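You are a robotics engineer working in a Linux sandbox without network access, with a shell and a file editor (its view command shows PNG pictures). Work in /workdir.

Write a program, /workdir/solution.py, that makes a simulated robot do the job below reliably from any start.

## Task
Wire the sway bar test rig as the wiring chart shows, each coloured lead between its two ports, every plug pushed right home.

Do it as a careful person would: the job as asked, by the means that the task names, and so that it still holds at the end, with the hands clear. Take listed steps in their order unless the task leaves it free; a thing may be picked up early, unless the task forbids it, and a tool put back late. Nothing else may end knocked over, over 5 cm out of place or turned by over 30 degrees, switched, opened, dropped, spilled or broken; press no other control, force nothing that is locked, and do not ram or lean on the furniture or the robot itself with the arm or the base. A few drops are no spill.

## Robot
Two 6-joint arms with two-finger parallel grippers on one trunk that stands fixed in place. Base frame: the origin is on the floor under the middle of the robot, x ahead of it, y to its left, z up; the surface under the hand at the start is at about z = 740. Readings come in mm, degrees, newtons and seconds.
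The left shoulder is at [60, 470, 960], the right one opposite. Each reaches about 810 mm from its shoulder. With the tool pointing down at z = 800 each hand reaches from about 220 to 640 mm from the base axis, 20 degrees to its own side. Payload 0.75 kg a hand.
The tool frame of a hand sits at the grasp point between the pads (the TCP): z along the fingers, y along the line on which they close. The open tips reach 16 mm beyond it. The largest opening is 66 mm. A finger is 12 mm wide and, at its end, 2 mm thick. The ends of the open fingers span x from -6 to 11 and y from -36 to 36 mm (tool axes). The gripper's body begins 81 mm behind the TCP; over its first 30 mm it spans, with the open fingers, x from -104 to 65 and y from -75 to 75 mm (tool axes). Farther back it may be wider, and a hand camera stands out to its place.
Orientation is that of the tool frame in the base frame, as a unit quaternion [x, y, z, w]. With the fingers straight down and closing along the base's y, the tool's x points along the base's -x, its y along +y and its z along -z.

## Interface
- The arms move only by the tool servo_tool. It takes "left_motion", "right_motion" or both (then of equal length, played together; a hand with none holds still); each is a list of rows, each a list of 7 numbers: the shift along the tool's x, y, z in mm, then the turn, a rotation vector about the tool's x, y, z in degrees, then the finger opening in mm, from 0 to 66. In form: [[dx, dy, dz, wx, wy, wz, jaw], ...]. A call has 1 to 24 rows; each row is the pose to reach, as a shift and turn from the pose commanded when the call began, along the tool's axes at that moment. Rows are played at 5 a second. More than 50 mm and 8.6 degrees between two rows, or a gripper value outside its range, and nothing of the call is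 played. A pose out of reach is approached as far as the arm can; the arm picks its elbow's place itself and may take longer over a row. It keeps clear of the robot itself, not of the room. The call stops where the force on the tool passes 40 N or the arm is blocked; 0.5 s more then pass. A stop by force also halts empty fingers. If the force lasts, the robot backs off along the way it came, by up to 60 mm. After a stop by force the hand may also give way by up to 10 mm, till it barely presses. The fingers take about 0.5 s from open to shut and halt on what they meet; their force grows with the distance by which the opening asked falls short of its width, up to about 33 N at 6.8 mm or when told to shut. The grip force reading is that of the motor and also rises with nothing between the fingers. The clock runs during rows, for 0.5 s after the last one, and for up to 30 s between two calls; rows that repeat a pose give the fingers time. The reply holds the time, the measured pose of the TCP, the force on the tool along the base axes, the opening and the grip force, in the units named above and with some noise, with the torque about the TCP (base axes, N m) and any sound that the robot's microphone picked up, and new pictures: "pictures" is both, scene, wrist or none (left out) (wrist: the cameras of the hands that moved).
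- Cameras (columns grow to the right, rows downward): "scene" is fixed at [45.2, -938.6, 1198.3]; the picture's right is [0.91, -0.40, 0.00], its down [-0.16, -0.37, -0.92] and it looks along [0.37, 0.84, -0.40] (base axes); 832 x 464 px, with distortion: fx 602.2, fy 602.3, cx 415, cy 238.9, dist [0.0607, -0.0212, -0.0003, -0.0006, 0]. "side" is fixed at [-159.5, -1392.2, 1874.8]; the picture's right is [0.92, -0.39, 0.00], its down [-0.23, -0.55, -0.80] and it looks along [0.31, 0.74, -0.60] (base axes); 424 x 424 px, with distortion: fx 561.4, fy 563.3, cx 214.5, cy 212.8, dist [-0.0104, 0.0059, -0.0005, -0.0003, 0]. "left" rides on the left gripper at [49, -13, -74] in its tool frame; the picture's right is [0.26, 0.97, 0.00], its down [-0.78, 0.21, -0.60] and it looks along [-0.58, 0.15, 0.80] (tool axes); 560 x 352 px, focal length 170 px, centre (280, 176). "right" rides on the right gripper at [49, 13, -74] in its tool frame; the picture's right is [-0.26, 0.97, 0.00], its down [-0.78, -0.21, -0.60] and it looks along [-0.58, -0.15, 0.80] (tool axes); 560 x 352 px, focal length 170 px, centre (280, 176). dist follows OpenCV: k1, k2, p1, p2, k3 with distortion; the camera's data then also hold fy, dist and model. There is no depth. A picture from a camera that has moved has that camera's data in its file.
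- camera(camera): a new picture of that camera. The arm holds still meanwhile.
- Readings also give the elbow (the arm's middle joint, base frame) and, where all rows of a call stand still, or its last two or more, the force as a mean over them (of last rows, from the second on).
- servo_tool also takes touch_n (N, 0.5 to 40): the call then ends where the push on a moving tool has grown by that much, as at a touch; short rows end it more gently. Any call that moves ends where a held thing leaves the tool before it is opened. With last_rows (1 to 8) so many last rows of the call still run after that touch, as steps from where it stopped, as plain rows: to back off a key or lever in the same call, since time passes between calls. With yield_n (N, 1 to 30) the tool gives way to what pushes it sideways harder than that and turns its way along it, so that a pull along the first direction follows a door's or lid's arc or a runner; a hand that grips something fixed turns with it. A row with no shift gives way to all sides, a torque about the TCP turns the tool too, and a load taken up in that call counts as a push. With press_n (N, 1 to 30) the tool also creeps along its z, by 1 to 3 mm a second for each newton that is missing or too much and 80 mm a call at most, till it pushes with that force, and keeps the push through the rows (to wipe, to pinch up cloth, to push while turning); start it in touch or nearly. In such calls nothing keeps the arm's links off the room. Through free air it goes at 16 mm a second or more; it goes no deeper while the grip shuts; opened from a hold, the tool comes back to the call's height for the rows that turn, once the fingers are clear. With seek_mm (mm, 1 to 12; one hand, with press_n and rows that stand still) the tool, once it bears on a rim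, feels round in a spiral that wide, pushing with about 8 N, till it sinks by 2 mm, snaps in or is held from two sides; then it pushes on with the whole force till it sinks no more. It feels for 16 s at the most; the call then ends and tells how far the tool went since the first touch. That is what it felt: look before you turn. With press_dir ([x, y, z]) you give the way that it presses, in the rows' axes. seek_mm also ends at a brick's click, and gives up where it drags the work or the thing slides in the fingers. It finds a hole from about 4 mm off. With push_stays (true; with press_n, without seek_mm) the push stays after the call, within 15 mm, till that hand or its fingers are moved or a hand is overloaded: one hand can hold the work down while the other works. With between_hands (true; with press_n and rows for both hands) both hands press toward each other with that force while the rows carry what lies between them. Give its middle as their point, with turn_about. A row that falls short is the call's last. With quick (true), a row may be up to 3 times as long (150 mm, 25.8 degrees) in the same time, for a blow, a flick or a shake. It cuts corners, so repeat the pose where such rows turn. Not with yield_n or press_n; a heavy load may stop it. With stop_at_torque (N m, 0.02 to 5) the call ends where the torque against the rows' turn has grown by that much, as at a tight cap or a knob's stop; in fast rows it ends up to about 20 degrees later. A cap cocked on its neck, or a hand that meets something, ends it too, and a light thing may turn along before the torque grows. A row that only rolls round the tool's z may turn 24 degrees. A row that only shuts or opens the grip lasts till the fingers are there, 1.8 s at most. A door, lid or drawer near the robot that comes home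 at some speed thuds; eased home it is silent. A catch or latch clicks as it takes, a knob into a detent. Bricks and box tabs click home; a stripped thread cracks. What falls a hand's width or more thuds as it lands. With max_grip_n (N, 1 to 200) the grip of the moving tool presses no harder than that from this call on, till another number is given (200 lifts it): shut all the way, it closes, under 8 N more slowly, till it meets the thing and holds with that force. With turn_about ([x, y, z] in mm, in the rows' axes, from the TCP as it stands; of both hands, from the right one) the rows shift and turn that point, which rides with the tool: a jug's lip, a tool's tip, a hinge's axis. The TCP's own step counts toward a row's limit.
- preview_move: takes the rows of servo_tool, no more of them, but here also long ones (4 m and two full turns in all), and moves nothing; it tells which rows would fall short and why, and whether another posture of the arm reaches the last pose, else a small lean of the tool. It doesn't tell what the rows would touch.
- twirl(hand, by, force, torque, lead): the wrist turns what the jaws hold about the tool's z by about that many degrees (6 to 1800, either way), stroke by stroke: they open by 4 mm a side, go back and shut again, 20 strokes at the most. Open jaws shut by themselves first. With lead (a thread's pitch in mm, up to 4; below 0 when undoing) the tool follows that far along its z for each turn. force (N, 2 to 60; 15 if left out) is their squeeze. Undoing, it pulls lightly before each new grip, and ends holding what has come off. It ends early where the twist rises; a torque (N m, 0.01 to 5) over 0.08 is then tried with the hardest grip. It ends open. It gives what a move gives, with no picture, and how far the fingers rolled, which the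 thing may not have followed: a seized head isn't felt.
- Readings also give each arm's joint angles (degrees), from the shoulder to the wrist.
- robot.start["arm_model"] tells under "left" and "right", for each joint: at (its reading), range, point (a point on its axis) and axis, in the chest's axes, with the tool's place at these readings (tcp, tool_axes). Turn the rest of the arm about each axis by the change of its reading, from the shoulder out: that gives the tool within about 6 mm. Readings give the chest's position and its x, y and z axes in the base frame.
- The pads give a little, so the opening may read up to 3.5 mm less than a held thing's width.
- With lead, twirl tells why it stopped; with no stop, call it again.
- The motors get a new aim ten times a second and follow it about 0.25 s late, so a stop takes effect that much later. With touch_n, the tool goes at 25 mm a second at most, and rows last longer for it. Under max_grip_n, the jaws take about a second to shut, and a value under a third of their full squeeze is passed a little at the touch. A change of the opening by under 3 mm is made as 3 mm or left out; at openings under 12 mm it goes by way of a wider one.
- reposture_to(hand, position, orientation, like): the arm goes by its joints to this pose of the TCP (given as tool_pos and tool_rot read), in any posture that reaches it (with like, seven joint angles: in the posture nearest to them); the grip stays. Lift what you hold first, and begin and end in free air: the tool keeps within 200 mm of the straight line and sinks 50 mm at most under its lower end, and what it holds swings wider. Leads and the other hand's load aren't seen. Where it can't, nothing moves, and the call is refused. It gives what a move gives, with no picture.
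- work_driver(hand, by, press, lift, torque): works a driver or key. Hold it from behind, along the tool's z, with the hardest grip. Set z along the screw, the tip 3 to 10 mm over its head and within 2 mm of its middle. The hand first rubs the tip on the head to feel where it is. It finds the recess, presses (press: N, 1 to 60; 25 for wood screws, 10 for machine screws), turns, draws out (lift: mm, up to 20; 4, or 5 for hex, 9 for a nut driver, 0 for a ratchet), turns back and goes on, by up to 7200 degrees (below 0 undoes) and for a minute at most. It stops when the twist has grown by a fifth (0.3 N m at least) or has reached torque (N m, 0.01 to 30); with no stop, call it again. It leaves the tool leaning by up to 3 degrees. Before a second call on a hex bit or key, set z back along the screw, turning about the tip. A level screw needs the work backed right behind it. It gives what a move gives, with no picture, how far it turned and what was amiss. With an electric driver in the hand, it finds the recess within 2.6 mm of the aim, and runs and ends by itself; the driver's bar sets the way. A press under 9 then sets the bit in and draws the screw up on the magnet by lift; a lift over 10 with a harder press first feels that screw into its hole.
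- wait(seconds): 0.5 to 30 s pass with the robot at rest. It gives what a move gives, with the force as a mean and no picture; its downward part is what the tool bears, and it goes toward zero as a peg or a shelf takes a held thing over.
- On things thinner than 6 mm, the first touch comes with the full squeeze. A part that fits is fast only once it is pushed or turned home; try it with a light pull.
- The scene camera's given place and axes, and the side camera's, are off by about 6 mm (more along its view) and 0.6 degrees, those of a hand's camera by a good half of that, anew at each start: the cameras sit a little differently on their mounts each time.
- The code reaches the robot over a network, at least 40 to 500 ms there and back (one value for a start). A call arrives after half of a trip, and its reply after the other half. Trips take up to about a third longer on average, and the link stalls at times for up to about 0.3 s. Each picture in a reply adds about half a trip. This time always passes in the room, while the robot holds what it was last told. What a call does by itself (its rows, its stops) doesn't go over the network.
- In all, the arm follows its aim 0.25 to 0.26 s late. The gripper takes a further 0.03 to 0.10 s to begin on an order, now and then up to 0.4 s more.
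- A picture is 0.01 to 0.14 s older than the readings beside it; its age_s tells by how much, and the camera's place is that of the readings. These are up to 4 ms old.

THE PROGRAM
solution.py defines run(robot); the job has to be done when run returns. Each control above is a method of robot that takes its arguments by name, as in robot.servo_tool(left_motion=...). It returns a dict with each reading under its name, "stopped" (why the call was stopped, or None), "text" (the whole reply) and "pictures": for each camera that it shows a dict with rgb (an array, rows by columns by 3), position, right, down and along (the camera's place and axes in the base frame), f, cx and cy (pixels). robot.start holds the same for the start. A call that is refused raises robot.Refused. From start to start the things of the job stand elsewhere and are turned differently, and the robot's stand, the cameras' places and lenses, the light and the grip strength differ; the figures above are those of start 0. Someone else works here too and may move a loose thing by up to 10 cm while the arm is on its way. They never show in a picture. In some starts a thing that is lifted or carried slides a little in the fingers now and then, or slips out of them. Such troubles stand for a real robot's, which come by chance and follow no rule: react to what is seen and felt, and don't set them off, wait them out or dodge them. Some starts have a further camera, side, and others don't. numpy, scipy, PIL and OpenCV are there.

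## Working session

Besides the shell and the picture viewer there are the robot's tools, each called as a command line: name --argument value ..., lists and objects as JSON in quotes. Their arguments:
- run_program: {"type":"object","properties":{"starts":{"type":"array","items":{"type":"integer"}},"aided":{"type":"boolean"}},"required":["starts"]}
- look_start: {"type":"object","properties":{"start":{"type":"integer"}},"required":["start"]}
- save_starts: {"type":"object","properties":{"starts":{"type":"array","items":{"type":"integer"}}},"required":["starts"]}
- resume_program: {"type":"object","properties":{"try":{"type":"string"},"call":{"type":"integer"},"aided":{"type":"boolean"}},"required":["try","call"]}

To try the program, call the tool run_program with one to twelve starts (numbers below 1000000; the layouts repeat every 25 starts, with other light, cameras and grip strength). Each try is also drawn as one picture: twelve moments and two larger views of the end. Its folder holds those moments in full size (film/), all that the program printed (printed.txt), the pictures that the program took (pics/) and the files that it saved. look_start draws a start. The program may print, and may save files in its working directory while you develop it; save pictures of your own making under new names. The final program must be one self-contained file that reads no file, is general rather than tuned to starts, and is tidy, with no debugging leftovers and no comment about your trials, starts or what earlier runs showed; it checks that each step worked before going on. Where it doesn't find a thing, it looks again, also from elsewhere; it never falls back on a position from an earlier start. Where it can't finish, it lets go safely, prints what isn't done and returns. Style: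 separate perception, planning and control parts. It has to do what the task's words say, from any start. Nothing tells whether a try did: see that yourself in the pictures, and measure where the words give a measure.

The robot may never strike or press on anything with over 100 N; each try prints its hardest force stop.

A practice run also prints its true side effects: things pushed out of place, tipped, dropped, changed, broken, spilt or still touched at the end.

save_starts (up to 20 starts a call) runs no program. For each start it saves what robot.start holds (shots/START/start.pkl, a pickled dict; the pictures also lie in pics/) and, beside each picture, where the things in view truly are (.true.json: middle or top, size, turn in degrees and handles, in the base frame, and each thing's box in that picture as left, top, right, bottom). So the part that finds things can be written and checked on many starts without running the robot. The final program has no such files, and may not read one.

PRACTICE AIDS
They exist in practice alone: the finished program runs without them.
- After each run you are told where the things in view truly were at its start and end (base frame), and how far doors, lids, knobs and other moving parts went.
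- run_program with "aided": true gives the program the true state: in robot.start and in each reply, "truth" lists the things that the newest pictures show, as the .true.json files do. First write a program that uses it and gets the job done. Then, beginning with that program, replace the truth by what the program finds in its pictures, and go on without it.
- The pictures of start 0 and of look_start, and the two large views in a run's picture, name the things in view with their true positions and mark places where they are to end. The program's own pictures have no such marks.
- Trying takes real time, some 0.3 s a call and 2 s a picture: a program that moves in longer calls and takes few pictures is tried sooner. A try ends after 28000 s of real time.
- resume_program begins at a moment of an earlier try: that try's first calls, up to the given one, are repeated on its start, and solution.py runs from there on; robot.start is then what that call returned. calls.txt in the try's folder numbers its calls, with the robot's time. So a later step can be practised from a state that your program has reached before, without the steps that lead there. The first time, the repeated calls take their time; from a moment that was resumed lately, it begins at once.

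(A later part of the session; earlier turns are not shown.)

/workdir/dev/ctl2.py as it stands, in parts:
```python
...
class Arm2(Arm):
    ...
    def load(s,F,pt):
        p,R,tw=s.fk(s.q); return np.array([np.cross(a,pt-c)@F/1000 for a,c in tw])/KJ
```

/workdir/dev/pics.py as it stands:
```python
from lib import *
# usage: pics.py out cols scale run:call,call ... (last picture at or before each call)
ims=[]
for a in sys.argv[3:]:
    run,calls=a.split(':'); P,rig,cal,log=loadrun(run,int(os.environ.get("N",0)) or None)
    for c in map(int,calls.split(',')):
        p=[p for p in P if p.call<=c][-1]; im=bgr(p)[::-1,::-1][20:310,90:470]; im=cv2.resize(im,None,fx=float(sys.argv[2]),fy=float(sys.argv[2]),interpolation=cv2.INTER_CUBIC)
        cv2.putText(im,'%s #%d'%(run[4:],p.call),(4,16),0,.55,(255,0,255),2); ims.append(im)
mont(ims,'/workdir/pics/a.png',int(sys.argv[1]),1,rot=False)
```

run_program --starts '[45,46,48,58,60,62,63,65,66,69,70,97]'

```text
start 45: the program ran to its end; ended at 1371 s after 719 calls; force stops 0; side effects: none; picture: runs/035_start45/film.png
truly, at the start (base frame, mm): red test lead middle [311.0, 70.0, 745.0]; red plug middle [442.0, 100.0, 747.0], turned -88.0 degrees; red plug middle [433.0, 78.0, 747.0], turned -68.0 degrees; yellow test lead middle [359.0, 158.0, 743.0]; yellow plug middle [449.0, 261.0, 747.0], turned -50.0 degrees; yellow plug middle [475.0, 211.0, 747.0], turned -54.0 degrees; black test lead middle [294.0, -167.0, 744.0]; black plug middle [430.0, -151.0, 747.0], turned -97.0 degrees; black plug middle [416.0, -206.0, 747.0], turned -92.0 degrees; white test lead middle [360.0, 14.0, 743.0]; white plug middle [491.0, 22.0, 747.0], turned -94.0 degrees; white plug middle [485.0,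 -32.0, 747.0], turned -99.0 degrees; blue test lead middle [379.0, -335.0, 744.0]; blue plug middle [508.0, -369.0, 747.0], turned -117.0 degrees; blue plug middle [482.0, -418.0, 747.0], turned -118.0 degrees; green test lead middle [297.0, -249.0, 744.0]
truly, at the end (base frame, mm): red test lead middle [401.0, 139.0, 757.0]; red plug middle [528.0, 200.0, 776.0], turned -90.0 degrees; red plug middle [528.0, 75.0, 776.0], turned -90.0 degrees; yellow test lead middle [434.0, 5.0, 769.0]; yellow plug middle [528.0, -140.0, 776.0], turned 173.0 degrees; yellow plug middle [528.0, 155.0, 776.0], turned -90.0 degrees; black test lead middle [407.0, -110.0, 756.0]; black plug middle [528.0, -15.0, 776.0], turned -90.0 degrees; black plug middle [528.0, -185.0, 776.0], turned -90.0 degrees; white test lead middle [418.0, -97.0, 759.0]; white plug middle [528.0, 30.0, 776.0], turned -90.0 degrees; white plug middle [528.0, -230.0, 776.0], turned -90.0 degrees; blue test lead middle [413.0, -334.0, 758.0]; blue plug middle [528.0, -400.0, 776.0], turned -90.0 degrees; blue plug middle [528.0, -275.0, 776.0], turned -90.0 degrees; green test lead middle [429.0, -206.0, 760.0]
All six leads are wired as the chart shows, and all twelve plugs have snapped home.
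calls 720 clock 1370.5 real 1732 setbacks 0

start 46: the program ran to its end; ended at 1613 s after 777 calls; force stops 2, the hardest at 40 N; side effects: none; picture: runs/035_start46/film.png
truly, at the start (base frame, mm): red test lead middle [382.0, 1.0, 743.0]; red plug middle [479.0, 92.0, 747.0], turned -59.0 degrees; red plug middle [508.0, 45.0, 747.0], turned -59.0 degrees; yellow test lead middle [345.0, 278.0, 743.0]; yellow plug middle [478.0, 276.0, 747.0], turned -103.0 degrees; yellow plug middle [465.0, 221.0, 747.0], turned -103.0 degrees; black test lead middle [271.0, -80.0, 743.0]; black plug middle [399.0, -113.0, 747.0], turned -116.0 degrees; black plug middle [375.0, -163.0, 747.0], turned -117.0 degrees; white test lead middle [370.0, -165.0, 743.0]; white plug middle [494.0, -120.0, 747.0], turned -82.0 degrees; white plug middle [502.0, -175.0, 747.0], turned -82.0 degrees; blue test lead middle [278.0, -379.0, 743.0]; blue plug middle [408.0, -349.0, 747.0], turned -89.0 degrees; blue plug middle [409.0, -405.0, 747.0], turned -89.0 degrees; green test lead middle [333.0, -275.0, 743.0]
truly, at the end (base frame, mm): red test lead middle [404.0, 122.0, 756.0]; red plug middle [528.0, 200.0, 776.0], turned -90.0 degrees; red plug middle [528.0, 75.0, 776.0], turned -90.0 degrees; yellow test lead middle [425.0, 10.0, 760.0]; yellow plug middle [528.0, 155.0, 776.0], turned -90.0 degrees; yellow plug middle [528.0, -140.0, 776.0], turned -90.0 degrees; black test lead middle [406.0, -93.0, 755.0]; black plug middle [528.0, -15.0, 776.0], turned -89.0 degrees; black plug middle [528.0, -185.0, 776.0], turned -91.0 degrees; white test lead middle [475.0, -130.0, 770.0]; white plug middle [528.0, 30.0, 776.0], turned -89.0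 degrees; white plug middle [528.0, -230.0, 776.0], turned -90.0 degrees; blue test lead middle [402.0, -340.0, 757.0]; blue plug middle [528.0, -275.0, 776.0], turned -90.0 degrees; blue plug middle [528.0, -400.0, 776.0], turned -90.0 degrees; green test lead middle [426.0, -209.0, 759.0]
Looking again, since the black plug does not show from close by.
Looking again, since the arm was stopped on its way.
All six leads are wired as the chart shows, and all twelve plugs have snapped home.
calls 778 clock 1612.4 real 1987 setbacks 2

start 48: the program ran to its end; ended at 951 s after 523 calls; force stops 0; side effects: none; picture: runs/035_start48/film.png
truly, at the start (base frame, mm): red test lead middle [341.0, 115.0, 743.0]; red plug middle [471.0, 88.0, 747.0], turned -114.0 degrees; red plug middle [448.0, 37.0, 747.0], turned -114.0 degrees; yellow test lead middle [318.0, 226.0, 743.0]; yellow plug middle [448.0, 251.0, 747.0], turned -91.0 degrees; yellow plug middle [447.0, 195.0, 747.0], turned -91.0 degrees; black test lead middle [361.0, -138.0, 743.0]; black plug middle [494.0, -136.0, 747.0], turned -101.0 degrees; black plug middle [483.0, -191.0, 747.0], turned -101.0 degrees; white test lead middle [295.0, -1.0, 743.0]; white plug middle [426.0, -20.0, 747.0], turned -111.0 degrees; white plug middle [406.0, -73.0, 747.0], turned -111.0 degrees; blue test lead middle [354.0, -383.0, 743.0]; blue plug middle [481.0, -421.0, 747.0], turned -118.0 degrees; blue plug middle [454.0, -470.0, 747.0], turned -119.0 degrees; green test lead middle [310.0, -319.0, 744.0]
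truly, at the end (base frame, mm): red test lead middle [402.0, 139.0, 756.0]; red plug middle [528.0, 200.0, 776.0], turned -90.0 degrees; red plug middle [528.0, 75.0, 776.0], turned -90.0 degrees; yellow test lead middle [425.0, 8.0, 761.0]; yellow plug middle [528.0, 155.0, 776.0], turned -90.0 degrees; yellow plug middle [528.0, -140.0, 776.0], turned -91.0 degrees; black test lead middle [406.0, -102.0, 754.0]; black plug middle [528.0, -15.0, 776.0], turned -90.0 degrees; black plug middle [528.0, -185.0, 776.0], turned -90.0 degrees; white test lead middle [418.0, -100.0, 758.0]; white plug middle [528.0, 30.0, 776.0], turned -90.0 degrees; white plug middle [528.0, -230.0, 776.0], turned -90.0 degrees; blue test lead middle [402.0, -334.0, 757.0]; blue plug middle [528.0, -275.0, 776.0], turned -90.0 degrees; blue plug middle [528.0, -400.0, 776.0], turned -90.0 degrees; green test lead middle [426.0, -207.0, 760.0]
All six leads are wired as the chart shows, and all twelve plugs have snapped home.
calls 524 clock 950.6 real 1214 setbacks 0

start 58: the program ran to its end; ended at 1794 s after 949 calls; force stops 1, the hardest at 49 N; side effects: none; picture: runs/035_start58/film.png
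truly, at the start (base frame, mm): red test lead middle [378.0, 170.0, 744.0]; red plug middle [506.0, 127.0, 747.0], turned -121.0 degrees; red plug middle [469.0, 75.0, 747.0], turned -120.0 degrees; yellow test lead middle [359.0, 188.0, 744.0]; yellow plug middle [470.0, 256.0, 747.0], turned -76.0 degrees; yellow plug middle [494.0, 203.0, 747.0], turned -70.0 degrees; black test lead middle [339.0, -185.0, 743.0]; black plug middle [448.0, -109.0, 747.0], turned -67.0 degrees; black plug middle [469.0, -161.0, 747.0], turned -67.0 degrees; white test lead middle [339.0, -52.0, 743.0]; white plug middle [452.0, 17.0, 747.0], turned -71.0 degrees; white plug middle [470.0, -36.0, 747.0], turned -71.0 degrees; blue test lead middle [269.0, -432.0, 744.0]; blue plug middle [382.0, -364.0, 747.0], turned -75.0 degrees; blue plug middle [407.0, -434.0, 747.0], turned -80.0 degrees; green test lead middle [343.0, -382.0, 743.0]
truly, at the end (base frame, mm): red test lead middle [424.0, 81.0, 762.0]; red plug middle [528.0, 200.0, 776.0], turned -90.0 degrees; red plug middle [528.0, 75.0, 776.0], turned -90.0 degrees; yellow test lead middle [466.0, 21.0, 778.0]; yellow plug middle [528.0, 155.0, 776.0], turned 91.0 degrees; yellow plug middle [528.0, -140.0, 776.0], turned -71.0 degrees; black test lead middle [406.0, -99.0, 754.0]; black plug middle [528.0, -15.0, 776.0], turned -89.0 degrees; black plug middle [528.0, -185.0, 776.0], turned -90.0 degrees; white test lead middle [418.0, -100.0, 758.0]; white plug middle [528.0, 30.0, 776.0], turned -90.0 degrees; white plug middle [528.0, -230.0, 776.0], turned -90.0 degrees; blue test lead middle [402.0, -340.0, 757.0]; blue plug middle [528.0, -275.0, 776.0], turned -90.0 degrees; blue plug middle [528.0, -400.0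, 776.0], turned -90.0 degrees; green test lead middle [426.0, -211.0, 760.0]
Looking again, since there is no plug in the socket.
Looking again, since the fingers came down on something.
Looking again, since the plug did not go in.
Looking again, since the arm was stopped on its way.
Looking again, since the arm was stopped on its way.
Looking again, since the yellow plug was not gripped well.
All six leads are wired as the chart shows, and all twelve plugs have snapped home.
calls 950 clock 1793.9 real 2266 setbacks 6

start 60: the program ran to its end; ended at 899 s after 512 calls; force stops 0; side effects: none; picture: runs/035_start60/film.png
truly, at the start (base frame, mm): red test lead middle [322.0, 40.0, 743.0]; red plug middle [432.0, 114.0, 747.0], turned -68.0 degrees; red plug middle [453.0, 62.0, 747.0], turned -68.0 degrees; yellow test lead middle [314.0, 291.0, 743.0]; yellow plug middle [443.0, 260.0, 747.0], turned -116.0 degrees; yellow plug middle [419.0, 210.0, 747.0], turned -116.0 degrees; black test lead middle [290.0, -113.0, 743.0]; black plug middle [420.0, -136.0, 747.0], turned -115.0 degrees; black plug middle [398.0, -190.0, 747.0], turned -111.0 degrees; white test lead middle [383.0, -139.0, 744.0]; white plug middle [497.0, -71.0, 747.0], turned -72.0 degrees; white plug middle [513.0, -124.0, 747.0], turned -71.0 degrees; blue test lead middle [375.0, -529.0, 743.0]; blue plug middle [466.0, -431.0, 747.0], turned -55.0 degrees; blue plug middle [498.0, -477.0, 747.0], turned -55.0 degrees; green test lead middle [359.0, -293.0, 743.0]
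truly, at the end (base frame, mm): red test lead middle [417.0, 94.0, 759.0]; red plug middle [528.0, 200.0, 776.0], turned -89.0 degrees; red plug middle [528.0, 75.0, 776.0], turned -90.0 degrees; yellow test lead middle [425.0, 15.0, 761.0]; yellow plug middle [528.0, 155.0, 776.0], turned -90.0 degrees; yellow plug middle [528.0, -140.0, 776.0], turned -91.0 degrees; black test lead middle [406.0, -97.0, 755.0]; black plug middle [528.0, -15.0, 776.0], turned -90.0 degrees; black plug middle [528.0, -185.0, 776.0], turned -90.0 degrees; white test lead middle [419.0, -99.0, 757.0]; white plug middle [528.0, 30.0, 776.0], turned -90.0 degrees; white plug middle [528.0, -230.0, 776.0], turned -90.0 degrees; blue test lead middle [402.0, -335.0, 757.0]; blue plug middle [528.0, -275.0, 776.0], turned -90.0 degrees; blue plug middle [528.0, -400.0, 776.0], turned -90.0 degrees; green test lead middle [426.0, -206.0, 760.0]
All six leads are wired as the chart shows, and all twelve plugs have snapped home.
calls 513 clock 899.2 real 1286 setbacks 0

start 62: the program ran to its end; ended at 1617 s after 761 calls; force stops 0; side effects: none; picture: runs/035_start62/film.png
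truly, at the start (base frame, mm): red test lead middle [293.0, 101.0, 743.0]; red plug middle [426.0, 126.0, 747.0], turned -89.0 degrees; red plug middle [419.0, 73.0, 747.0], turned -96.0 degrees; yellow test lead middle [354.0, 192.0, 743.0]; yellow plug middle [473.0, 253.0, 747.0], turned -74.0 degrees; yellow plug middle [487.0, 199.0, 747.0], turned -73.0 degrees; black test lead middle [287.0, -107.0, 743.0]; black plug middle [414.0, -146.0, 747.0], turned -119.0 degrees; black plug middle [386.0, -194.0, 747.0], turned -111.0 degrees; white test lead middle [340.0, -2.0, 743.0]; white plug middle [468.0, 32.0, 747.0], turned -87.0 degrees; white plug middle [471.0, -24.0, 747.0], turned -87.0 degrees; blue test lead middle [310.0, -461.0, 743.0]; blue plug middle [416.0, -382.0, 747.0], turned -65.0 degrees; blue plug middle [439.0, -433.0, 747.0], turned -65.0 degrees; green test lead middle [371.0, -132.0, 744.0]
truly, at the end (base frame, mm): red test lead middle [402.0, 135.0, 756.0]; red plug middle [528.0, 200.0, 776.0], turned -90.0 degrees; red plug middle [528.0, 75.0, 776.0], turned -90.0 degrees; yellow test lead middle [425.0, 8.0, 761.0]; yellow plug middle [528.0, 155.0, 776.0], turned -90.0 degrees; yellow plug middle [528.0, -140.0, 776.0], turned -90.0 degrees; black test lead middle [405.0, -100.0, 757.0]; black plug middle [528.0, -15.0, 776.0], turned -90.0 degrees; black plug middle [528.0, -185.0, 776.0], turned -90.0 degrees; white test lead middle [419.0, -99.0, 756.0]; white plug middle [528.0, 30.0, 776.0], turned -90.0 degrees; white plug middle [528.0, -230.0, 776.0], turned -90.0 degrees; blue test lead middle [402.0, -335.0, 756.0]; blue plug middle [528.0, -275.0, 776.0], turned -90.0 degrees; blue plug middle [528.0, -400.0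, 776.0], turned -90.0 degrees; green test lead middle [427.0, -207.0, 758.0]
Looking again, since the yellow plug does not show from close by.
Looking again, since the plug has turned in the fingers.
All six leads are wired as the chart shows, and all twelve plugs have snapped home.
calls 762 clock 1616.6 real 1858 setbacks 2

start 63: the program ran to its end; ended at 1256 s after 725 calls; force stops 0; side effects: none; picture: runs/035_start63/film.png
truly, at the start (base frame, mm): red test lead middle [334.0, 66.0, 743.0]; red plug middle [455.0, 101.0, 747.0], turned -75.0 degrees; red plug middle [469.0, 47.0, 747.0], turned -75.0 degrees; yellow test lead middle [366.0, 277.0, 743.0]; yellow plug middle [499.0, 285.0, 747.0], turned -98.0 degrees; yellow plug middle [490.0, 230.0, 747.0], turned -98.0 degrees; black test lead middle [291.0, -142.0, 743.0]; black plug middle [422.0, -126.0, 747.0], turned -95.0 degrees; black plug middle [417.0, -182.0, 747.0], turned -95.0 degrees; white test lead middle [278.0, -33.0, 743.0]; white plug middle [396.0, 28.0, 747.0], turned -75.0 degrees; white plug middle [411.0, -26.0, 747.0], turned -75.0 degrees; blue test lead middle [309.0, -468.0, 743.0]; blue plug middle [427.0, -408.0, 747.0], turned -75.0 degrees; blue plug middle [442.0, -462.0, 747.0], turned -75.0 degrees; green test lead middle [272.0, -305.0, 743.0]
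truly, at the end (base frame, mm): red test lead middle [404.0, 155.0, 756.0]; red plug middle [528.0, 200.0, 776.0], turned -90.0 degrees; red plug middle [528.0, 75.0, 776.0], turned -90.0 degrees; yellow test lead middle [425.0, 8.0, 761.0]; yellow plug middle [528.0, 155.0, 776.0], turned -90.0 degrees; yellow plug middle [528.0, -140.0, 776.0], turned -90.0 degrees; black test lead middle [406.0, -100.0, 755.0]; black plug middle [528.0, -15.0, 776.0], turned -90.0 degrees; black plug middle [528.0, -185.0, 776.0], turned -90.0 degrees; white test lead middle [418.0, -100.0, 757.0]; white plug middle [528.0, 30.0, 776.0], turned -90.0 degrees; white plug middle [528.0, -230.0, 776.0], turned -90.0 degrees; blue test lead middle [402.0, -335.0, 757.0]; blue plug middle [528.0, -275.0, 776.0], turned -90.0 degrees; blue plug middle [528.0, -400.0, 776.0], turned -90.0 degrees; green test lead middle [426.0, -207.0, 760.0]
All six leads are wired as the chart shows, and all twelve plugs have snapped home.
calls 726 clock 1256.1 real 1619 setbacks 0

start 65: the program ran to its end; ended at 997 s after 545 calls; force stops 0; side effects: none; picture: runs/035_start65/film.png
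truly, at the start (base frame, mm): red test lead middle [378.0, 107.0, 748.0]; red plug middle [507.0, 84.0, 747.0], turned -112.0 degrees; red plug middle [486.0, 32.0, 747.0], turned -112.0 degrees; yellow test lead middle [280.0, 124.0, 743.0]; yellow plug middle [412.0, 130.0, 747.0], turned -100.0 degrees; yellow plug middle [403.0, 74.0, 747.0], turned -100.0 degrees; black test lead middle [379.0, -233.0, 743.0]; black plug middle [478.0, -145.0, 747.0], turned -61.0 degrees; black plug middle [505.0, -194.0, 747.0], turned -61.0 degrees; white test lead middle [346.0, -46.0, 743.0]; white plug middle [478.0, -32.0, 747.0], turned -96.0 degrees; white plug middle [472.0, -88.0, 747.0], turned -96.0 degrees; blue test lead middle [392.0, -523.0, 743.0]; blue plug middle [483.0, -426.0, 747.0], turned -55.0 degrees; blue plug middle [515.0, -471.0, 747.0], turned -55.0 degrees; green test lead middle [368.0, -339.0, 743.0]
truly, at the end (base frame, mm): red test lead middle [402.0, 144.0, 759.0]; red plug middle [528.0, 200.0, 776.0], turned -90.0 degrees; red plug middle [528.0, 75.0, 776.0], turned -90.0 degrees; yellow test lead middle [425.0, 9.0, 761.0]; yellow plug middle [528.0, 155.0, 776.0], turned -90.0 degrees; yellow plug middle [528.0, -140.0, 776.0], turned -90.0 degrees; black test lead middle [406.0, -97.0, 754.0]; black plug middle [528.0, -15.0, 776.0], turned -90.0 degrees; black plug middle [528.0, -185.0, 776.0], turned -90.0 degrees; white test lead middle [418.0, -100.0, 758.0]; white plug middle [528.0, 30.0, 776.0], turned -90.0 degrees; white plug middle [528.0, -230.0, 776.0], turned -90.0 degrees; blue test lead middle [402.0, -335.0, 757.0]; blue plug middle [528.0, -275.0, 776.0], turned -90.0 degrees; blue plug middle [528.0, -400.0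, 776.0], turned -90.0 degrees; green test lead middle [426.0, -207.0, 760.0]
Looking again, since the yellow plug was not gripped well.
All six leads are wired as the chart shows, and all twelve plugs have snapped home.
calls 546 clock 997.0 real 1260 setbacks 1

start 66: the program ran to its end; ended at 1628 s after 859 calls; force stops 0; side effects: none; picture: runs/035_start66/film.png
truly, at the start (base frame, mm): red test lead middle [371.0, 106.0, 744.0]; red plug middle [506.0, 117.0, 747.0], turned -95.0 degrees; red plug middle [494.0, 63.0, 747.0], turned -99.0 degrees; yellow test lead middle [359.0, 155.0, 744.0]; yellow plug middle [450.0, 226.0, 747.0], turned -78.0 degrees; yellow plug middle [503.0, 187.0, 747.0], turned -68.0 degrees; black test lead middle [304.0, -174.0, 743.0]; black plug middle [435.0, -147.0, 747.0], turned -92.0 degrees; black plug middle [433.0, -203.0, 747.0], turned -92.0 degrees; white test lead middle [305.0, -78.0, 743.0]; white plug middle [408.0, 4.0, 747.0], turned -63.0 degrees; white plug middle [434.0, -45.0, 747.0], turned -63.0 degrees; blue test lead middle [386.0, -326.0, 744.0]; blue plug middle [512.0, -367.0, 747.0], turned -122.0 degrees; blue plug middle [484.0, -415.0, 747.0], turned -118.0 degrees; green test lead middle [345.0, -303.0, 744.0]
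truly, at the end (base frame, mm): red test lead middle [414.0, 102.0, 758.0]; red plug middle [528.0, 200.0, 776.0], turned -89.0 degrees; red plug middle [528.0, 75.0, 776.0], turned -90.0 degrees; yellow test lead middle [431.0, 17.0, 759.0]; yellow plug middle [528.0, 155.0, 776.0], turned -90.0 degrees; yellow plug middle [528.0, -140.0, 776.0], turned -90.0 degrees; black test lead middle [406.0, -99.0, 753.0]; black plug middle [528.0, -15.0, 776.0], turned -90.0 degrees; black plug middle [528.0, -185.0, 776.0], turned -90.0 degrees; white test lead middle [449.0, -103.0, 767.0]; white plug middle [528.0, 30.0, 776.0], turned -90.0 degrees; white plug middle [528.0, -230.0, 776.0], turned -90.0 degrees; blue test lead middle [417.0, -335.0, 754.0]; blue plug middle [528.0, -400.0, 776.0], turned -90.0 degrees; blue plug middle [528.0, -275.0, 776.0], turned -90.0 degrees; green test lead middle [427.0, -207.0, 758.0]
Looking again, since the black plug does not show from close by.
Looking again, since the plug has slipped out of the fingers.
All six leads are wired as the chart shows, and all twelve plugs have snapped home.
calls 860 clock 1627.4 real 2113 setbacks 2

start 69: the program ran to its end; ended at 1207 s after 665 calls; force stops 0; side effects: none; picture: runs/035_start69/film.png
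truly, at the start (base frame, mm): red test lead middle [312.0, 32.0, 743.0]; red plug middle [422.0, 106.0, 747.0], turned -68.0 degrees; red plug middle [443.0, 54.0, 747.0], turned -68.0 degrees; yellow test lead middle [334.0, 217.0, 743.0]; yellow plug middle [466.0, 228.0, 747.0], turned -97.0 degrees; yellow plug middle [459.0, 172.0, 747.0], turned -97.0 degrees; black test lead middle [315.0, -161.0, 743.0]; black plug middle [448.0, -143.0, 747.0], turned -95.0 degrees; black plug middle [441.0, -199.0, 747.0], turned -95.0 degrees; white test lead middle [350.0, -115.0, 744.0]; white plug middle [454.0, -35.0, 747.0], turned -67.0 degrees; white plug middle [482.0, -85.0, 747.0], turned -65.0 degrees; blue test lead middle [287.0, -460.0, 743.0]; blue plug middle [389.0, -376.0, 747.0], turned -63.0 degrees; blue plug middle [415.0, -426.0, 747.0], turned -63.0 degrees; green test lead middle [343.0, -317.0, 743.0]
truly, at the end (base frame, mm): red test lead middle [402.0, 139.0, 756.0]; red plug middle [528.0, 200.0, 776.0], turned -90.0 degrees; red plug middle [528.0, 75.0, 776.0], turned -90.0 degrees; yellow test lead middle [426.0, 8.0, 758.0]; yellow plug middle [528.0, 155.0, 776.0], turned -90.0 degrees; yellow plug middle [528.0, -140.0, 776.0], turned -90.0 degrees; black test lead middle [445.0, -76.0, 754.0]; black plug middle [528.0, -15.0, 776.0], turned -89.0 degrees; black plug middle [528.0, -185.0, 776.0], turned -91.0 degrees; white test lead middle [435.0, -103.0, 755.0]; white plug middle [528.0, 30.0, 776.0], turned -90.0 degrees; white plug middle [528.0, -230.0, 776.0], turned -90.0 degrees; blue test lead middle [402.0, -340.0, 757.0]; blue plug middle [528.0, -275.0, 776.0], turned -90.0 degrees; blue plug middle [528.0, -400.0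, 776.0], turned -90.0 degrees; green test lead middle [427.0, -208.0, 758.0]
Looking again, since the black plug does not show from close by.
Looking again, since the arm was stopped on its way.
All six leads are wired as the chart shows, and all twelve plugs have snapped home.
calls 666 clock 1206.8 real 1550 setbacks 2

start 70: the program ran to its end; ended at 1618 s after 843 calls; force stops 0; side effects: none; picture: runs/035_start70/film.png
truly, at the start (base frame, mm): red test lead middle [311.0, 70.0, 745.0]; red plug middle [442.0, 100.0, 747.0], turned -88.0 degrees; red plug middle [433.0, 78.0, 747.0], turned -68.0 degrees; yellow test lead middle [359.0, 158.0, 743.0]; yellow plug middle [449.0, 261.0, 747.0], turned -50.0 degrees; yellow plug middle [475.0, 211.0, 747.0], turned -54.0 degrees; black test lead middle [294.0, -167.0, 744.0]; black plug middle [430.0, -151.0, 747.0], turned -97.0 degrees; black plug middle [416.0, -206.0, 747.0], turned -92.0 degrees; white test lead middle [360.0, 14.0, 743.0]; white plug middle [491.0, 22.0, 747.0], turned -94.0 degrees; white plug middle [485.0, -32.0, 747.0], turned -99.0 degrees; blue test lead middle [379.0, -335.0, 744.0]; blue plug middle [508.0, -369.0, 747.0], turned -117.0 degrees; blue plug middle [482.0, -418.0, 747.0], turned -118.0 degrees; green test lead middle [297.0, -249.0, 744.0]
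truly, at the end (base frame, mm): red test lead middle [401.0, 137.0, 757.0]; red plug middle [528.0, 200.0, 776.0], turned -90.0 degrees; red plug middle [528.0, 75.0, 776.0], turned -90.0 degrees; yellow test lead middle [449.0, 7.0, 768.0]; yellow plug middle [528.0, -140.0, 776.0], turned -90.0 degrees; yellow plug middle [528.0, 155.0, 776.0], turned -90.0 degrees; black test lead middle [409.0, -110.0, 759.0]; black plug middle [528.0, -15.0, 776.0], turned -90.0 degrees; black plug middle [528.0, -185.0, 776.0], turned -90.0 degrees; white test lead middle [424.0, -92.0, 762.0]; white plug middle [528.0, 30.0, 776.0], turned -90.0 degrees; white plug middle [528.0, -230.0, 776.0], turned -90.0 degrees; blue test lead middle [402.0, -335.0, 757.0]; blue plug middle [528.0, -275.0, 776.0], turned -90.0 degrees; blue plug middle [528.0, -400.0, 776.0], turned -90.0 degrees; green test lead middle [426.0, -208.0, 763.0]
Looking again, since the red plug does not show from close by.
Looking again, since the arm was stopped on its way.
All six leads are wired as the chart shows, and all twelve plugs have snapped home.
calls 844 clock 1618.1 real 2083 setbacks 2

start 97: the program ran to its end; ended at 1730 s after 990 calls; force stops 3, the hardest at 42 N; side effects: none; picture: runs/035_start97/film.png
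truly, at the start (base frame, mm): red test lead middle [342.0, 299.0, 744.0]; red plug middle [485.0, 301.0, 747.0], turned -96.0 degrees; red plug middle [449.0, 238.0, 747.0], turned -97.0 degrees; yellow test lead middle [339.0, 331.0, 745.0]; yellow plug middle [455.0, 403.0, 747.0], turned -68.0 degrees; yellow plug middle [465.0, 351.0, 747.0], turned -65.0 degrees; black test lead middle [382.0, 16.0, 743.0]; black plug middle [491.0, 90.0, 747.0], turned -68.0 degrees; black plug middle [512.0, 38.0, 747.0], turned -68.0 degrees; white test lead middle [309.0, 188.0, 743.0]; white plug middle [442.0, 194.0, 747.0], turned -99.0 degrees; white plug middle [432.0, 139.0, 747.0], turned -99.0 degrees; blue test lead middle [292.0, -123.0, 745.0]; blue plug middle [416.0, -170.0, 747.0], turned -125.0 degrees; blue plug middle [386.0, -219.0, 747.0], turned -121.0 degrees; green test lead middle [350.0, -140.0, 743.0]
truly, at the end (base frame, mm): red test lead middle [469.0, 256.0, 773.0]; red plug middle [528.0, 400.0, 776.0], turned -89.0 degrees; red plug middle [528.0, 275.0, 776.0], turned -90.0 degrees; yellow test lead middle [485.0, 184.0, 772.0]; yellow plug middle [528.0, 355.0, 776.0], turned -90.0 degrees; yellow plug middle [528.0, 60.0, 776.0], turned 89.0 degrees; black test lead middle [422.0, 101.0, 756.0]; black plug middle [528.0, 15.0, 776.0], turned -91.0 degrees; black plug middle [528.0, 185.0, 776.0], turned -90.0 degrees; white test lead middle [420.0, 101.0, 759.0]; white plug middle [528.0, 230.0, 776.0], turned -90.0 degrees; white plug middle [528.0, -30.0, 776.0], turned -90.0 degrees; blue test lead middle [402.0, -140.0, 757.0]; blue plug middle [528.0, -75.0, 776.0], turned -90.0 degrees; blue plug middle [528.0, -200.0, 776.0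], turned -90.0 degrees; green test lead middle [427.0, -8.0, 758.0]
Looking again, since the plug is not held so that it can go in.
Looking again, since the black plug does not show from close by.
Looking again, since the fingers came down on something.
Looking again, since the arm was stopped on its way.
Looking again, since the arm was stopped on its way.
Looking again, since the yellow plug does not show from close by.
Looking again, since the arm met something.
All six leads are wired as the chart shows, and all twelve plugs have snapped home.
calls 991 clock 1730.4 real 2200 setbacks 7
```

```bash
cd /workdir; cp -r src dev/src_v9; dev/b3.sh 035_start46 035_start58 035_start97 | cut -c1-330
```

```text
== 035_start46
68 survey [(yellow, [483, 275], -13, 0.96), (red, [482, 92], 30, 0.95), (yellow, [469, 221], -13, 0.94), (red,
70 l yellow [469.4 220.8] LAYOUT left 0.07 h-13 mv-1. t0.94 al-4. c0.00 g12.7 spot [353.2 200.8 747. ] 0.00
93 l red [483.1 91.6] 0 0.66 h31 mv-0.8 t0.95 al-4. c0.00 g12.7 T p14:17,0,-1S s0:14
127 l red [513.9 42.6] 2 0.12 h-7 mv-0.4 t0.95 al-4. c0.00 g12.9 T p14:18,-0,-1S s2:14
162 r green [ 465.3 -246.6] LAYOUT right 0.02 h-0 mv-1.5 t0.95 al-4. c0.00 g12.7 spot [ 383.2 -276.6 747. ] 0.00
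182 r white [ 506.3 -176.3] 8 0.59 h7 mv-1.8 t0.94 al-4. c0.00 g12.7 T p12:16,0,-0S s8:10
210 r white [ 498.7 -120.7] 3 0.65 h7 mv-1.7 t0.94 al-4. c0.00 g12.7 T p16:19,1,-2S s3:13?
252 r black [ 403.5 -113.6] DRAW 4.91 cord [348.1 -86.6 754.7] [-78.2 33.4 -0. ] cord aside 1.00 0.88 g2.1 s8:14 s3:11?
274 r black [340. -74.3] 4 1.09 h-24 mv-0.4 t0.89 al-4. c0.01 g12.9 T p12:16,0,-0S s4:16?
302 r black [ 386.7 -136.7] 7 0.31 SETBACK the black plug does not show from close by
309 r black [ 386.4 -136.5] 7 1.90 h-48 mv-1.4 t0.90 al2. c1.18 g14.8 T p8:0,-1,-8 T p10:5,-1,-5 T STOP40 N TROUBLE the arm was stopped on its way [-0.2 -0.3 3.7] SETBACK the arm was stopped on its way SNAG [ 511.6 -186.9 784. ] 20 STOP40 N RESET [-3.1 -0.5 -7
366 PRESS 7 Seat(F, F, T, 9.4) g12.9 p14:18,0,-2S s7:17
387 l yellow [366.4 168.5] LAYOUT right 4.31 h-48 mv-0.7 t0.93 al2. c0.32 g12.7 spot [353.2 10. 747. ] -45.00
410 r yellow [357.3 18.3] 6 2.07 h-62 mv0.2 t0.96 al-10. c0.30 g12.7 T p12:13,1,-2 s6:13
436 PRESS 6 Seat(F, F, T, 12.6) g12.9 p14:18,0,-1S s6:17
457 l yellow [460. 210.1] DRAW 4.07 cord [434. 154. 754.7] [-35.7 -77.1 -0. ] cord aside 0.00 0.99 g1.9 s0:15 s2:13
478 l yellow [425.1 124.2] 1 0.07 h67 mv0.1 t0.94 al-4. c0.00 g12.7 T p8:0,0,-8 T p14:17,0,-5S s1:14
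521 r blue [ 410.2 -349.2] LAYOUT right 0.03 h1 mv-0.5 t0.97 al-4. c0.01 g12.9 spot [ 343.2 -379.2 747. ] 0.00
541 r green [ 441.5 -300.9] 10 0.66 h4 mv-1.3 t0.95 al-4. c0.00 g12.7 T p12:16,0,-0S s10:15
575 r green [ 436.5 -244. ] 5 0.02 h31 mv-1.1 t0.95 al-4. c0.00 g12.7 T p14:16,0,-1S s5:15
610 r blue [ 384. -408.8] 11 0.91 h-2 mv-0.8 t0.97 al-4. c0.01 g12.9 T p14:18,0,-1S s11:15
640 r blue [ 394.1 -232.6] DRAW 4.07 cord [ 360.1 -248.9 754.7] [-55. -26.4 -0. ] cord aside -1.00 0.95 g1.9 s11:15 s10:15 s8:14 s7:16 s5:15 s4:15? s3:16?
671 r blue [ 337. -238.6] 9 0.12 h82 mv-1.5 t0.96 al-4. c0.01 g12.7 T p12:15,0,-1S s9:15
700 PRESS 3 Seat(T, F, T, None) g17.3 p14:14,-0,-1 s3:16?
717 PRESS 4 Seat(T, F, T, None) g12.7 p14:13,1,-0 s4:16?
734 PRESS 8 Seat(T, F, T, 13.5) g12.9 p14:17,1,-0 s8:14 s11:15 s10:15 s9:15 s8:14 s7:17 s6:17 s5:15 s4:16? s3:16? s2:14 s1:14 s0:15
== 035_start58
68 survey [(yellow, [470, 256], 15, 0.97), (yellow, [494, 204], 20, 0.95), (red, [506, 128], -31, 0.93), (red,
70 l yellow [493.8 203.9] LAYOUT left 0.06 h20 mv-0.7 t0.94 al-4. c0.00 g12.8 spot [360.3 243.9 749.8] 0.00
90 l red [458.9 72.2] 2 0.35 h-29 mv-1.6 t0.95 al-4. c0.00 g12.8 T p14:16,0,-0S s2:14
127 l red [506.9 128.1] 0 0.03 h-36 mv-1.1 t0.95 al-4. c0.00 g12.8 T p12:16,1,0S s0:15
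163 l white [452.9 17.2] 3 0.67 h20 mv-1.1 t0.95 al-4. c0.00 g12.8 T p14:17,0,-0S s3:12?
196 r white [471.8 -36.2] 8 0.15 h14 mv-0.8 t0.94 al-4. c0.00 g12.8 T p14:17,-0,-0S s8:13
226 r black [ 470.5 -160.1] 7 0.72 h22 mv-1.1 t0.86 al-4. c0.00 g12.8 T p12:15,-0,-0S s7:19
258 r black [ 449.4 -108.3] 4 0.49 h18 mv-1.3 t0.86 al-4. c0.00 g12.8 T p14:16,0,-0S s4:17?
289 l yellow [420.4 216.3] DRAW 5.72 cord [371. 179.3 757.4] [-68.1 -50.9 -0. ] cord aside 2.00 0.98 g3.2 s0:28? RING SHOWS 0 s2:13
308 PRESS 0 Seat(F, F, T, None) g0.0 SETBACK there is no plug in the socket
338 survey [(green, [438, -295], 28, 0.96), (green, [473, -336], 31, 0.96), (blue, [409, -433], 9, 0.96), (blu
341 l red [457.1 192. ] 0 0.02 h21 mv-0.7 t0.95 al-4. c0.00 g12.8 T p12:17,0,-0S s0:14
369 l yellow [337.3 184.6] LAYOUT right 4.13 h68 mv0. t0.95 al-4. c0.10 SETBACK the fingers came down on something
380 l yellow [338.9 184.5] LAYOUT right 5.80 h67 mv0.2 t0.95 al-10. c1.24 g12.8 spot [340.3 -20. 749.8] -25.00 s0:15 s2:15
409 r yellow [338.5 -12.4] 6 1.91 h-28 mv-1. t0.73 al-4. c0.07 g17.7 T p10:4,-3,-8 T p12:28,-10,4 TROUBLE the plug did not go in [ 28.1 -10.4 4.1] p-6:16,10,5 SETBACK the plug did not go in spot [ 400.3 -261.5 749.8] -45.00
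461 r yellow [ 415.5 -207.2] DRAW 5.46 cord [ 385.5 -178.4 757.4] [-2.3 67. -0. ] cord aside -2.00 0.96 g2.0 s8:13 s7:17 s4:20? s3:14?
487 l yellow [417.4 149.6] DRAW 4.07 cord [372.9 49.7 757.4] [ -42.3 -126.1 -0. ] cord aside 0.00 0.97 g2.0 STOP SETBACK the arm was stopped on its way off r [11.7 1.7 -7.9] RESET [ 12.6 -1.4 -13.5] PULL [370.7 6.1 791.6] STOP49 N SETBACK the arm was stopped o
525 l yellow [369.9 135.2] 1 1.28 h91 mv-0.2 t0.95 al-4. c0.00 g12.8 T p14:18,1,-1S s1:14
561 r yellow [ 385.9 -157.4] 6 0.49 h-87 mv2.6 t0.87 al2. c0.54 g0.0 SETBACK the yellow plug was not gripped well
578 r yellow [384.7 -91.3] 6 0.18 h-79 mv-1.3 t0.90 al-4. c0.00 g12.8 T p8:-1,-7,-8 T p20:19,-0,-4S s6:18
627 r blue [ 383.8 -363.7] LAYOUT right 0.04 h15 mv-0.7 t0.96 al-4. c0.03 g12.8 spot [ 350.3 -313.7 749.8] 0.00
647 r green [ 473.2 -335.9] 10 0.48 h31 mv-0.6 t0.95 al-4. c0.00 g12.8 T p14:18,-0,-1S s10:15
676 r green [ 439.4 -293.6] 5 0.03 h21 mv-0.3 t0.96 al-4. c0.00 g12.8 T p14:17,-0,0S s5:15
709 r blue [ 410.8 -435.3] 11 0.91 h-5 mv-1. t0.96 al-4. c0.02 g12.8 T p12:14,-0,-0S s11:15
741 r blue [ 396.2 -232.8] DRAW 4.07 cord [ 364.6 -253.4 757.4] [-51.1 -33.3 -0. ] cord aside -1.00 0.95 g2.3 s11:15 s10:15 s8:12 s7:18 s5:16? s4:21? s3:15?
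774 r blue [ 356.4 -253.4] 9 0.14 h66 mv-0.1 t0.95 al-4. c0.01 g12.8 T p14:18,-0,0S s9:15
806 PRESS 0 Seat(T, F, T, 17.7) g12.8 p14:19,0,-2 s0:18
823 PRESS 2 Seat(T, F, T, 16.1) g12.8 p14:17,0,-1 s2:16
839 PRESS 3 Seat(T, F, T, None) g12.8 p14:14,1,-1 s3:14?
855 PRESS 4 Seat(T, F, T, None) g12.8 p14:14,-0,-1 s4:22?
874 PRESS 7 Seat(T, F, T, 18.3) g12.8 p14:20,-0,-2 s7:17
890 PRESS 8 Seat(T, F, T, 12.2) g12.8 p14:17,-0,-2 s8:11
906 PRESS 11 Seat(T, F, T, 14.7) g12.8 p14:18,-0,-1 s11:15 s11:15 s10:15 s9:15 s8:12 s7:19 s6:18 s5:16? s4:21? s3:13? s2:15 s1:15 s0:18
== 035_start97
67 survey [(blue, [416, -166], -33, 0.95), (blue, [387, -215], -30, 0.94), (green, [469, -79], 40, 0.93), (gre
70 l yellow [445.4 407.6] LAYOUT left 0.05 h23 mv-0.1 t0.94 al-4. c0.00 g12.9 spot [366.6 447.6 752.9] -0.00
92 l yellow [456.9 359.1] LAYOUT left 0.06 h21 mv0.3 t0.94 al-4. c0.00 g12.9 spot [336.6 389.1 752.9] 0.00 s7:1?
114 l red [474.6 307.2] 0 0.76 h-10 mv-0.8 t0.95 al-4. c0.00 g12.9 T p12:15,1,-0S s0:14
145 l red [447.9 238.5] 2 0.03 h-19 mv-0.7 t0.95 al-4. c0.00 g12.9 T p8:-2,-2,-6 T p14:15,1,-3S s2:14
196 r green [435.5 -34.4] LAYOUT right 0.03 h37 mv-1.7 t0.95 al-4. c0.00 g12.9 spot [346.6 -54.4 748.9] 0.00
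217 l white [436. 198.8] 3 0.61 h-8 mv0. t0.95 al-4. c0.00 g12.9 T p8:-0,-4,-5 T p12:16,1,-3S s3:13
264 l white [428.5 142.3] 8 0.61 h-13 mv-0.1 t0.95 al-4. c0.00 g12.9 T p12:17,0,-0S s8:13?
296 l black [509.9 43.5] 7 0.69 h23 mv-0.6 t0.90 al-4. c0.50 LOOSE g12.9 SETBACK the plug is not held so that it can go in spot [356.6 74.4 748.9] 0.00
339 survey [(green, [469, -79], 39, 0.95), (green, [353, -36], 27, 0.92), (blue, [397, -161], -19, 0.82), (blu
341 r black [372.5 69.7] LAYOUT right 5.00 SETBACK the black plug does not show from close by
353 l black [359.3 79.1] 4 3.06 h25 mv8.2 t0.69 al-1. c2.76 SETBACK the fingers came down on something s3:15 s8:14?
386 survey [(blue, [396, -161], -18, 0.96), (blue, [386, -216], -23, 0.96), (green, [354, -36], 26, 0.95), (gr
389 l black [385.7 67.7] 7 3.42 h-5 mv0. t0.86 al-4. c1.75 g12.9 T p10:3,1,-4 T STOP41 N TROUBLE the arm was stopped on its way [-2.8 0.7 -3. ] SETBACK the arm was stopped on its way SNAG [499.7 23.4 788.1] 20 STOP RESET [-0.7 1.6 -7. ] s7:8? PULL [446. 25.8 8
430 l black [467.8 108.7] 4 0.15 h59 mv0.4 t0.91 al-4. c0.00 g12.9 T p12:17,1,-0S s4:16 s7:8? RING SHOWS 7
463 PRESS 7 Seat(F, F, T, None) g12.9 p16:22,0,-4 STOP42 N SETBACK the arm was stopped on its way RESET [-1.9 2.6 -6.6] PULL [501.4 27.9 774.8] s3:14 s4:16 s7:11? s8:15?
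491 PRESS 7 Seat(F, F, T, None) g12.9 p20:25,1,-4S s7:15?
512 l yellow [400.5 452.4] DRAW 5.82 cord [360.1 357.5 756.5] [ -20.3 -125.4 -0. ] cord aside 2.00 0.98 g1.7 s0:14 s2:14
535 l yellow [375.2 403.5] 1 0.88 SETBACK the yellow plug does not show from close by
542 l yellow [375.8 404.1] 1 2.53 h66 mv0.6 t0.78 al-10. c1.18 g12.9 T p12:15,1,-1S s1:13 s0:14 s2:14
582 l yellow [443.7 413.3] DRAW 4.11 cord [401.7 325.2 756.5] [-68.9 -99.5 -0. ] cord aside 2.00 0.98 g1.7 s0:15 s2:14
603 l yellow [370. 350.6] 6 0.46 h98 mv1.5 t0.82 al5. c0.50 g12.9 off l [ 20.4 47. -13.6] T off l [20.7 47. -9.1] STOP40 N TROUBLE the arm met something [ 1.2 55.4 -12.7] SETBACK the arm met something SNAG [510.6 119.7 776.2] 20 RESET [ 0.1 -0.2 0.9] PULL [510
639 l yellow [375.4 320.4] 6 0.37 h51 mv2.4 t0.88 al-4. c0.03 g18.2 T p14:23,0,-6 TROUBLE the plug did not go in [23.5 -0.4 -6.2] p-6:23,-1,-6 s6:10
676 PRESS 6 Seat(F, F, T, 10.1) g12.9 p14:14,1,-2S s6:12
694 r blue [ 396.9 -160.6] LAYOUT right 0.15 h-19 mv-0.2 t0.95 al-4. c0.14 g12.9 spot [ 346.6 -110.6 748.9] 0.00
714 r green [470.6 -78.1] 10 0.90 h36 mv-1.9 t0.95 al-4. c0.00 g12.9 T p12:16,0,-0S s10:15
751 l green [354.4 -28.2] 5 0.02 h37 mv0.5 t0.96 al-4. c0.00 g12.9 T p14:18,0,-1S s5:15
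783 r blue [ 371.7 -222.6] 11 0.97 h-11 mv-0.5 t0.95 al-4. c0.04 g12.9 T p12:15,0,-0S s11:15
815 r blue [394.5 -26.7] DRAW 4.03 cord [356.6 -48.3 756.5] [-53.8 -39.9 -0. ] cord aside 0.00 0.94 g2.3 s11:15 s10:16 s8:12? s7:17? s5:15 s4:17 s3:15
848 r blue [340. -44.4] 9 0.21 h74 mv-1.7 t0.96 al-4. c0.05 g12.9 T p12:16,0,0S s9:15
879 PRESS 1 Seat(T, F, T, 18.8) g12.9 p14:23,0,-4 s1:19
896 PRESS 3 Seat(T, F, T, 14.5) g12.9 p14:25,0,-4 s3:14
913 PRESS 4 Seat(T, F, T, 17.3) g12.9 p14:24,0,-4 s4:17
929 PRESS 7 Seat(T, F, T, None) g12.9 p14:20,0,-4 s7:16?
945 PRESS 8 Seat(T, F, T, None) g12.9 p14:14,1,-0 s8:15? s11:15 s10:15 s9:14 s8:15? s7:17? s6:12 s5:16 s4:17 s3:14 s2:16 s1:19 s0:16
```

```bash
cd /workdir/dev; for r in 035_start58 035_start97 035_start45 035_start46; do echo $r; tail -12 ../runs/$r/dbg.txt | awk '{printf "%s:%s ",$1,$3}'; echo; done; sed -n '/^487 /,/^525 /p' ../runs/035_start58/dbg.txt | cut -c1-160
```

```text
035_start58
924:11 926:10 928:9 930:8 932:7 934:6 936:5 938:4 941:3 943:2 945:1 947:0 
035_start97
965:11 967:10 969:9 971:8 973:7 976:6 978:5 980:4 982:3 984:2 986:1 988:0 
035_start45
694:11 696:10 698:9 700:8 702:7 704:6 706:5 708:4 711:3 713:2 715:1 717:0 
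035_start46
752:11 754:10 756:9 758:8 760:7 762:6 764:5 766:4 768:3 771:2 773:1 775:0 
487 MOVE left yellow [417.4 149.6] None DRAW 4.07
489   cord [372.9  49.7 757.4] [ -42.3 -126.1   -0. ]
492   cord aside 0.00 0.97
496   down err [-0.5 -0.3 -0.5] 0.61
497   gap 2.00
498 STOP stopped in row 7 (right hand): the force on the tool changed by as much as was asked; the commanded pose now lies on the row's line, as far along as th
498 SETBACK the arm was stopped on its way
501   off r [11.7  1.7 -7.9]
503   RESET [ 12.6  -1.4 -13.5]
503   PULL [370.7   6.1 791.6]
504 STOP stopped in row 5 (right hand): the force on the tool passed its limit at 49 N (the readings are from after the stop); the commanded pose is now the mea
504 SETBACK the arm was stopped on its way
504   PULL [400.3  -7.4 847.8]
507   RESET [-3.7  2.  -6.5]
508   seated 8 white 12.59 0.90 273.56
510   seated 7 black 17.31 0.84 190.88
511   off r [-10.6   0.3 -10.8]
513   RESET [-2.5 -0.3 -0.9]
514   seated 4 black 15.46 0.68 44.36
517   seated 3 white 13.45 0.84 84.68
519   seated 2 red 16.10 0.90 152.52
521   seated 0 red 17.79 0.89 226.95
525 MOVE left yellow [369.9 135.2] 1 None 1.28
```

```bash
cd /workdir/dev; python3 pics.py 4 1.05 035_start58:928,934,941,945 035_start97:969,976,982,986 035_start45:698,704,711,715 035_start46:756,762,768,773; cp ../pics/a.png ../pics/b.png; python3 pics.py 3 1.2 035_start58:492,508,510; python3 - <<'P'
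import pickle,numpy as np
np.set_printoptions(suppress=True,precision=1,linewidth=200)
log=pickle.load(open('/workdir/runs/035_start58/log.pkl','rb'))
for i in range(496,509):
    n,kw,r=log[i]; print(i,n,np.array(r['right_tool_pos']),np.array(r['right_ft_force']),r['right_finger_gap'],np.array(kw.get('right_motion',[[0]*7])[-1]),(r['stopped'] or '')[:60])
P
```

```text
496 servo_tool [375.3  47.5 757.7] [ 0.9  1.3 10.4] 20.0 [ 0.6 -0.1  2.9  0.   0.   0.  20. ] 
497 servo_tool [377.4  46.1 757.7] [2.5 2.1 8.3] 2.0 [0. 0. 0. 0. 0. 0. 0.] 
498 servo_tool [372.6   3.3 791.2] [ 0.  -1.1  0.5] 2.0 [124.2  -0.6 -53.4   0.9  -1.1   0.4   0. ] stopped in row 7 (right hand): the force on the tool changed
499 servo_tool [371.4   4.8 794. ] [-1.2 -2.2  1.5] 2.0 [-2.8  2.2 -3.9 -0.3 -0.6  0.1  0. ] 
500 servo_tool [374.9   5.9 794.7] [ 4.7  4.8 -0.2] 19.7 [ 0.  0.  0.  0.  0.  0. 22.] 
501 servo_tool [383.4   1.  855.8] [ 20.9  24.5 -14.1] 19.4 [-18.    0.7 -79.1  -0.4  -1.3  -0.3  22. ] 
502 reposture_to [387.9   1.  852.5] [ 5.6  9.5 -4.1] 19.4 [0 0 0 0 0 0 0] 
503 servo_tool [384.3  -2.1 850.2] [ 23.   28.3 -12.4] 19.4 [  3.5  15.4 -15.8  -0.7   0.7  -1.6  22. ] 
504 servo_tool [401.9 -10.1 847.4] [ 7.1 11.8 -0.6] 29.3 [ 165.7 -218.2  -32.7    7.4   12.3   70.9   66. ] stopped in row 5 (right hand): the force on the tool passed 
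505 servo_tool [ 517.4 -238.3  860.2] [-4.7 -2.9  0.6] 66.1 [ 129.  -206.3  -55.3    8.3   14.4   61.5   66. ] 
506 reposture_to [ 516.7 -238.4  856.5] [-1.1  0.5  0.6] 66.1 [0 0 0 0 0 0 0] 
507 servo_tool [ 517.5 -228.8  849.8] [-4.4 -2.4  0.2] 66.1 [-5.8 12.9  2.6 -1.  -1.8 -1.4 66. ] 
508 servo_tool [ 518.  -228.5  849.7] [-4.5 -2.5  0.7] 66.1 [ 0.  0.  0.  0.  0.  0. 66.] 
```

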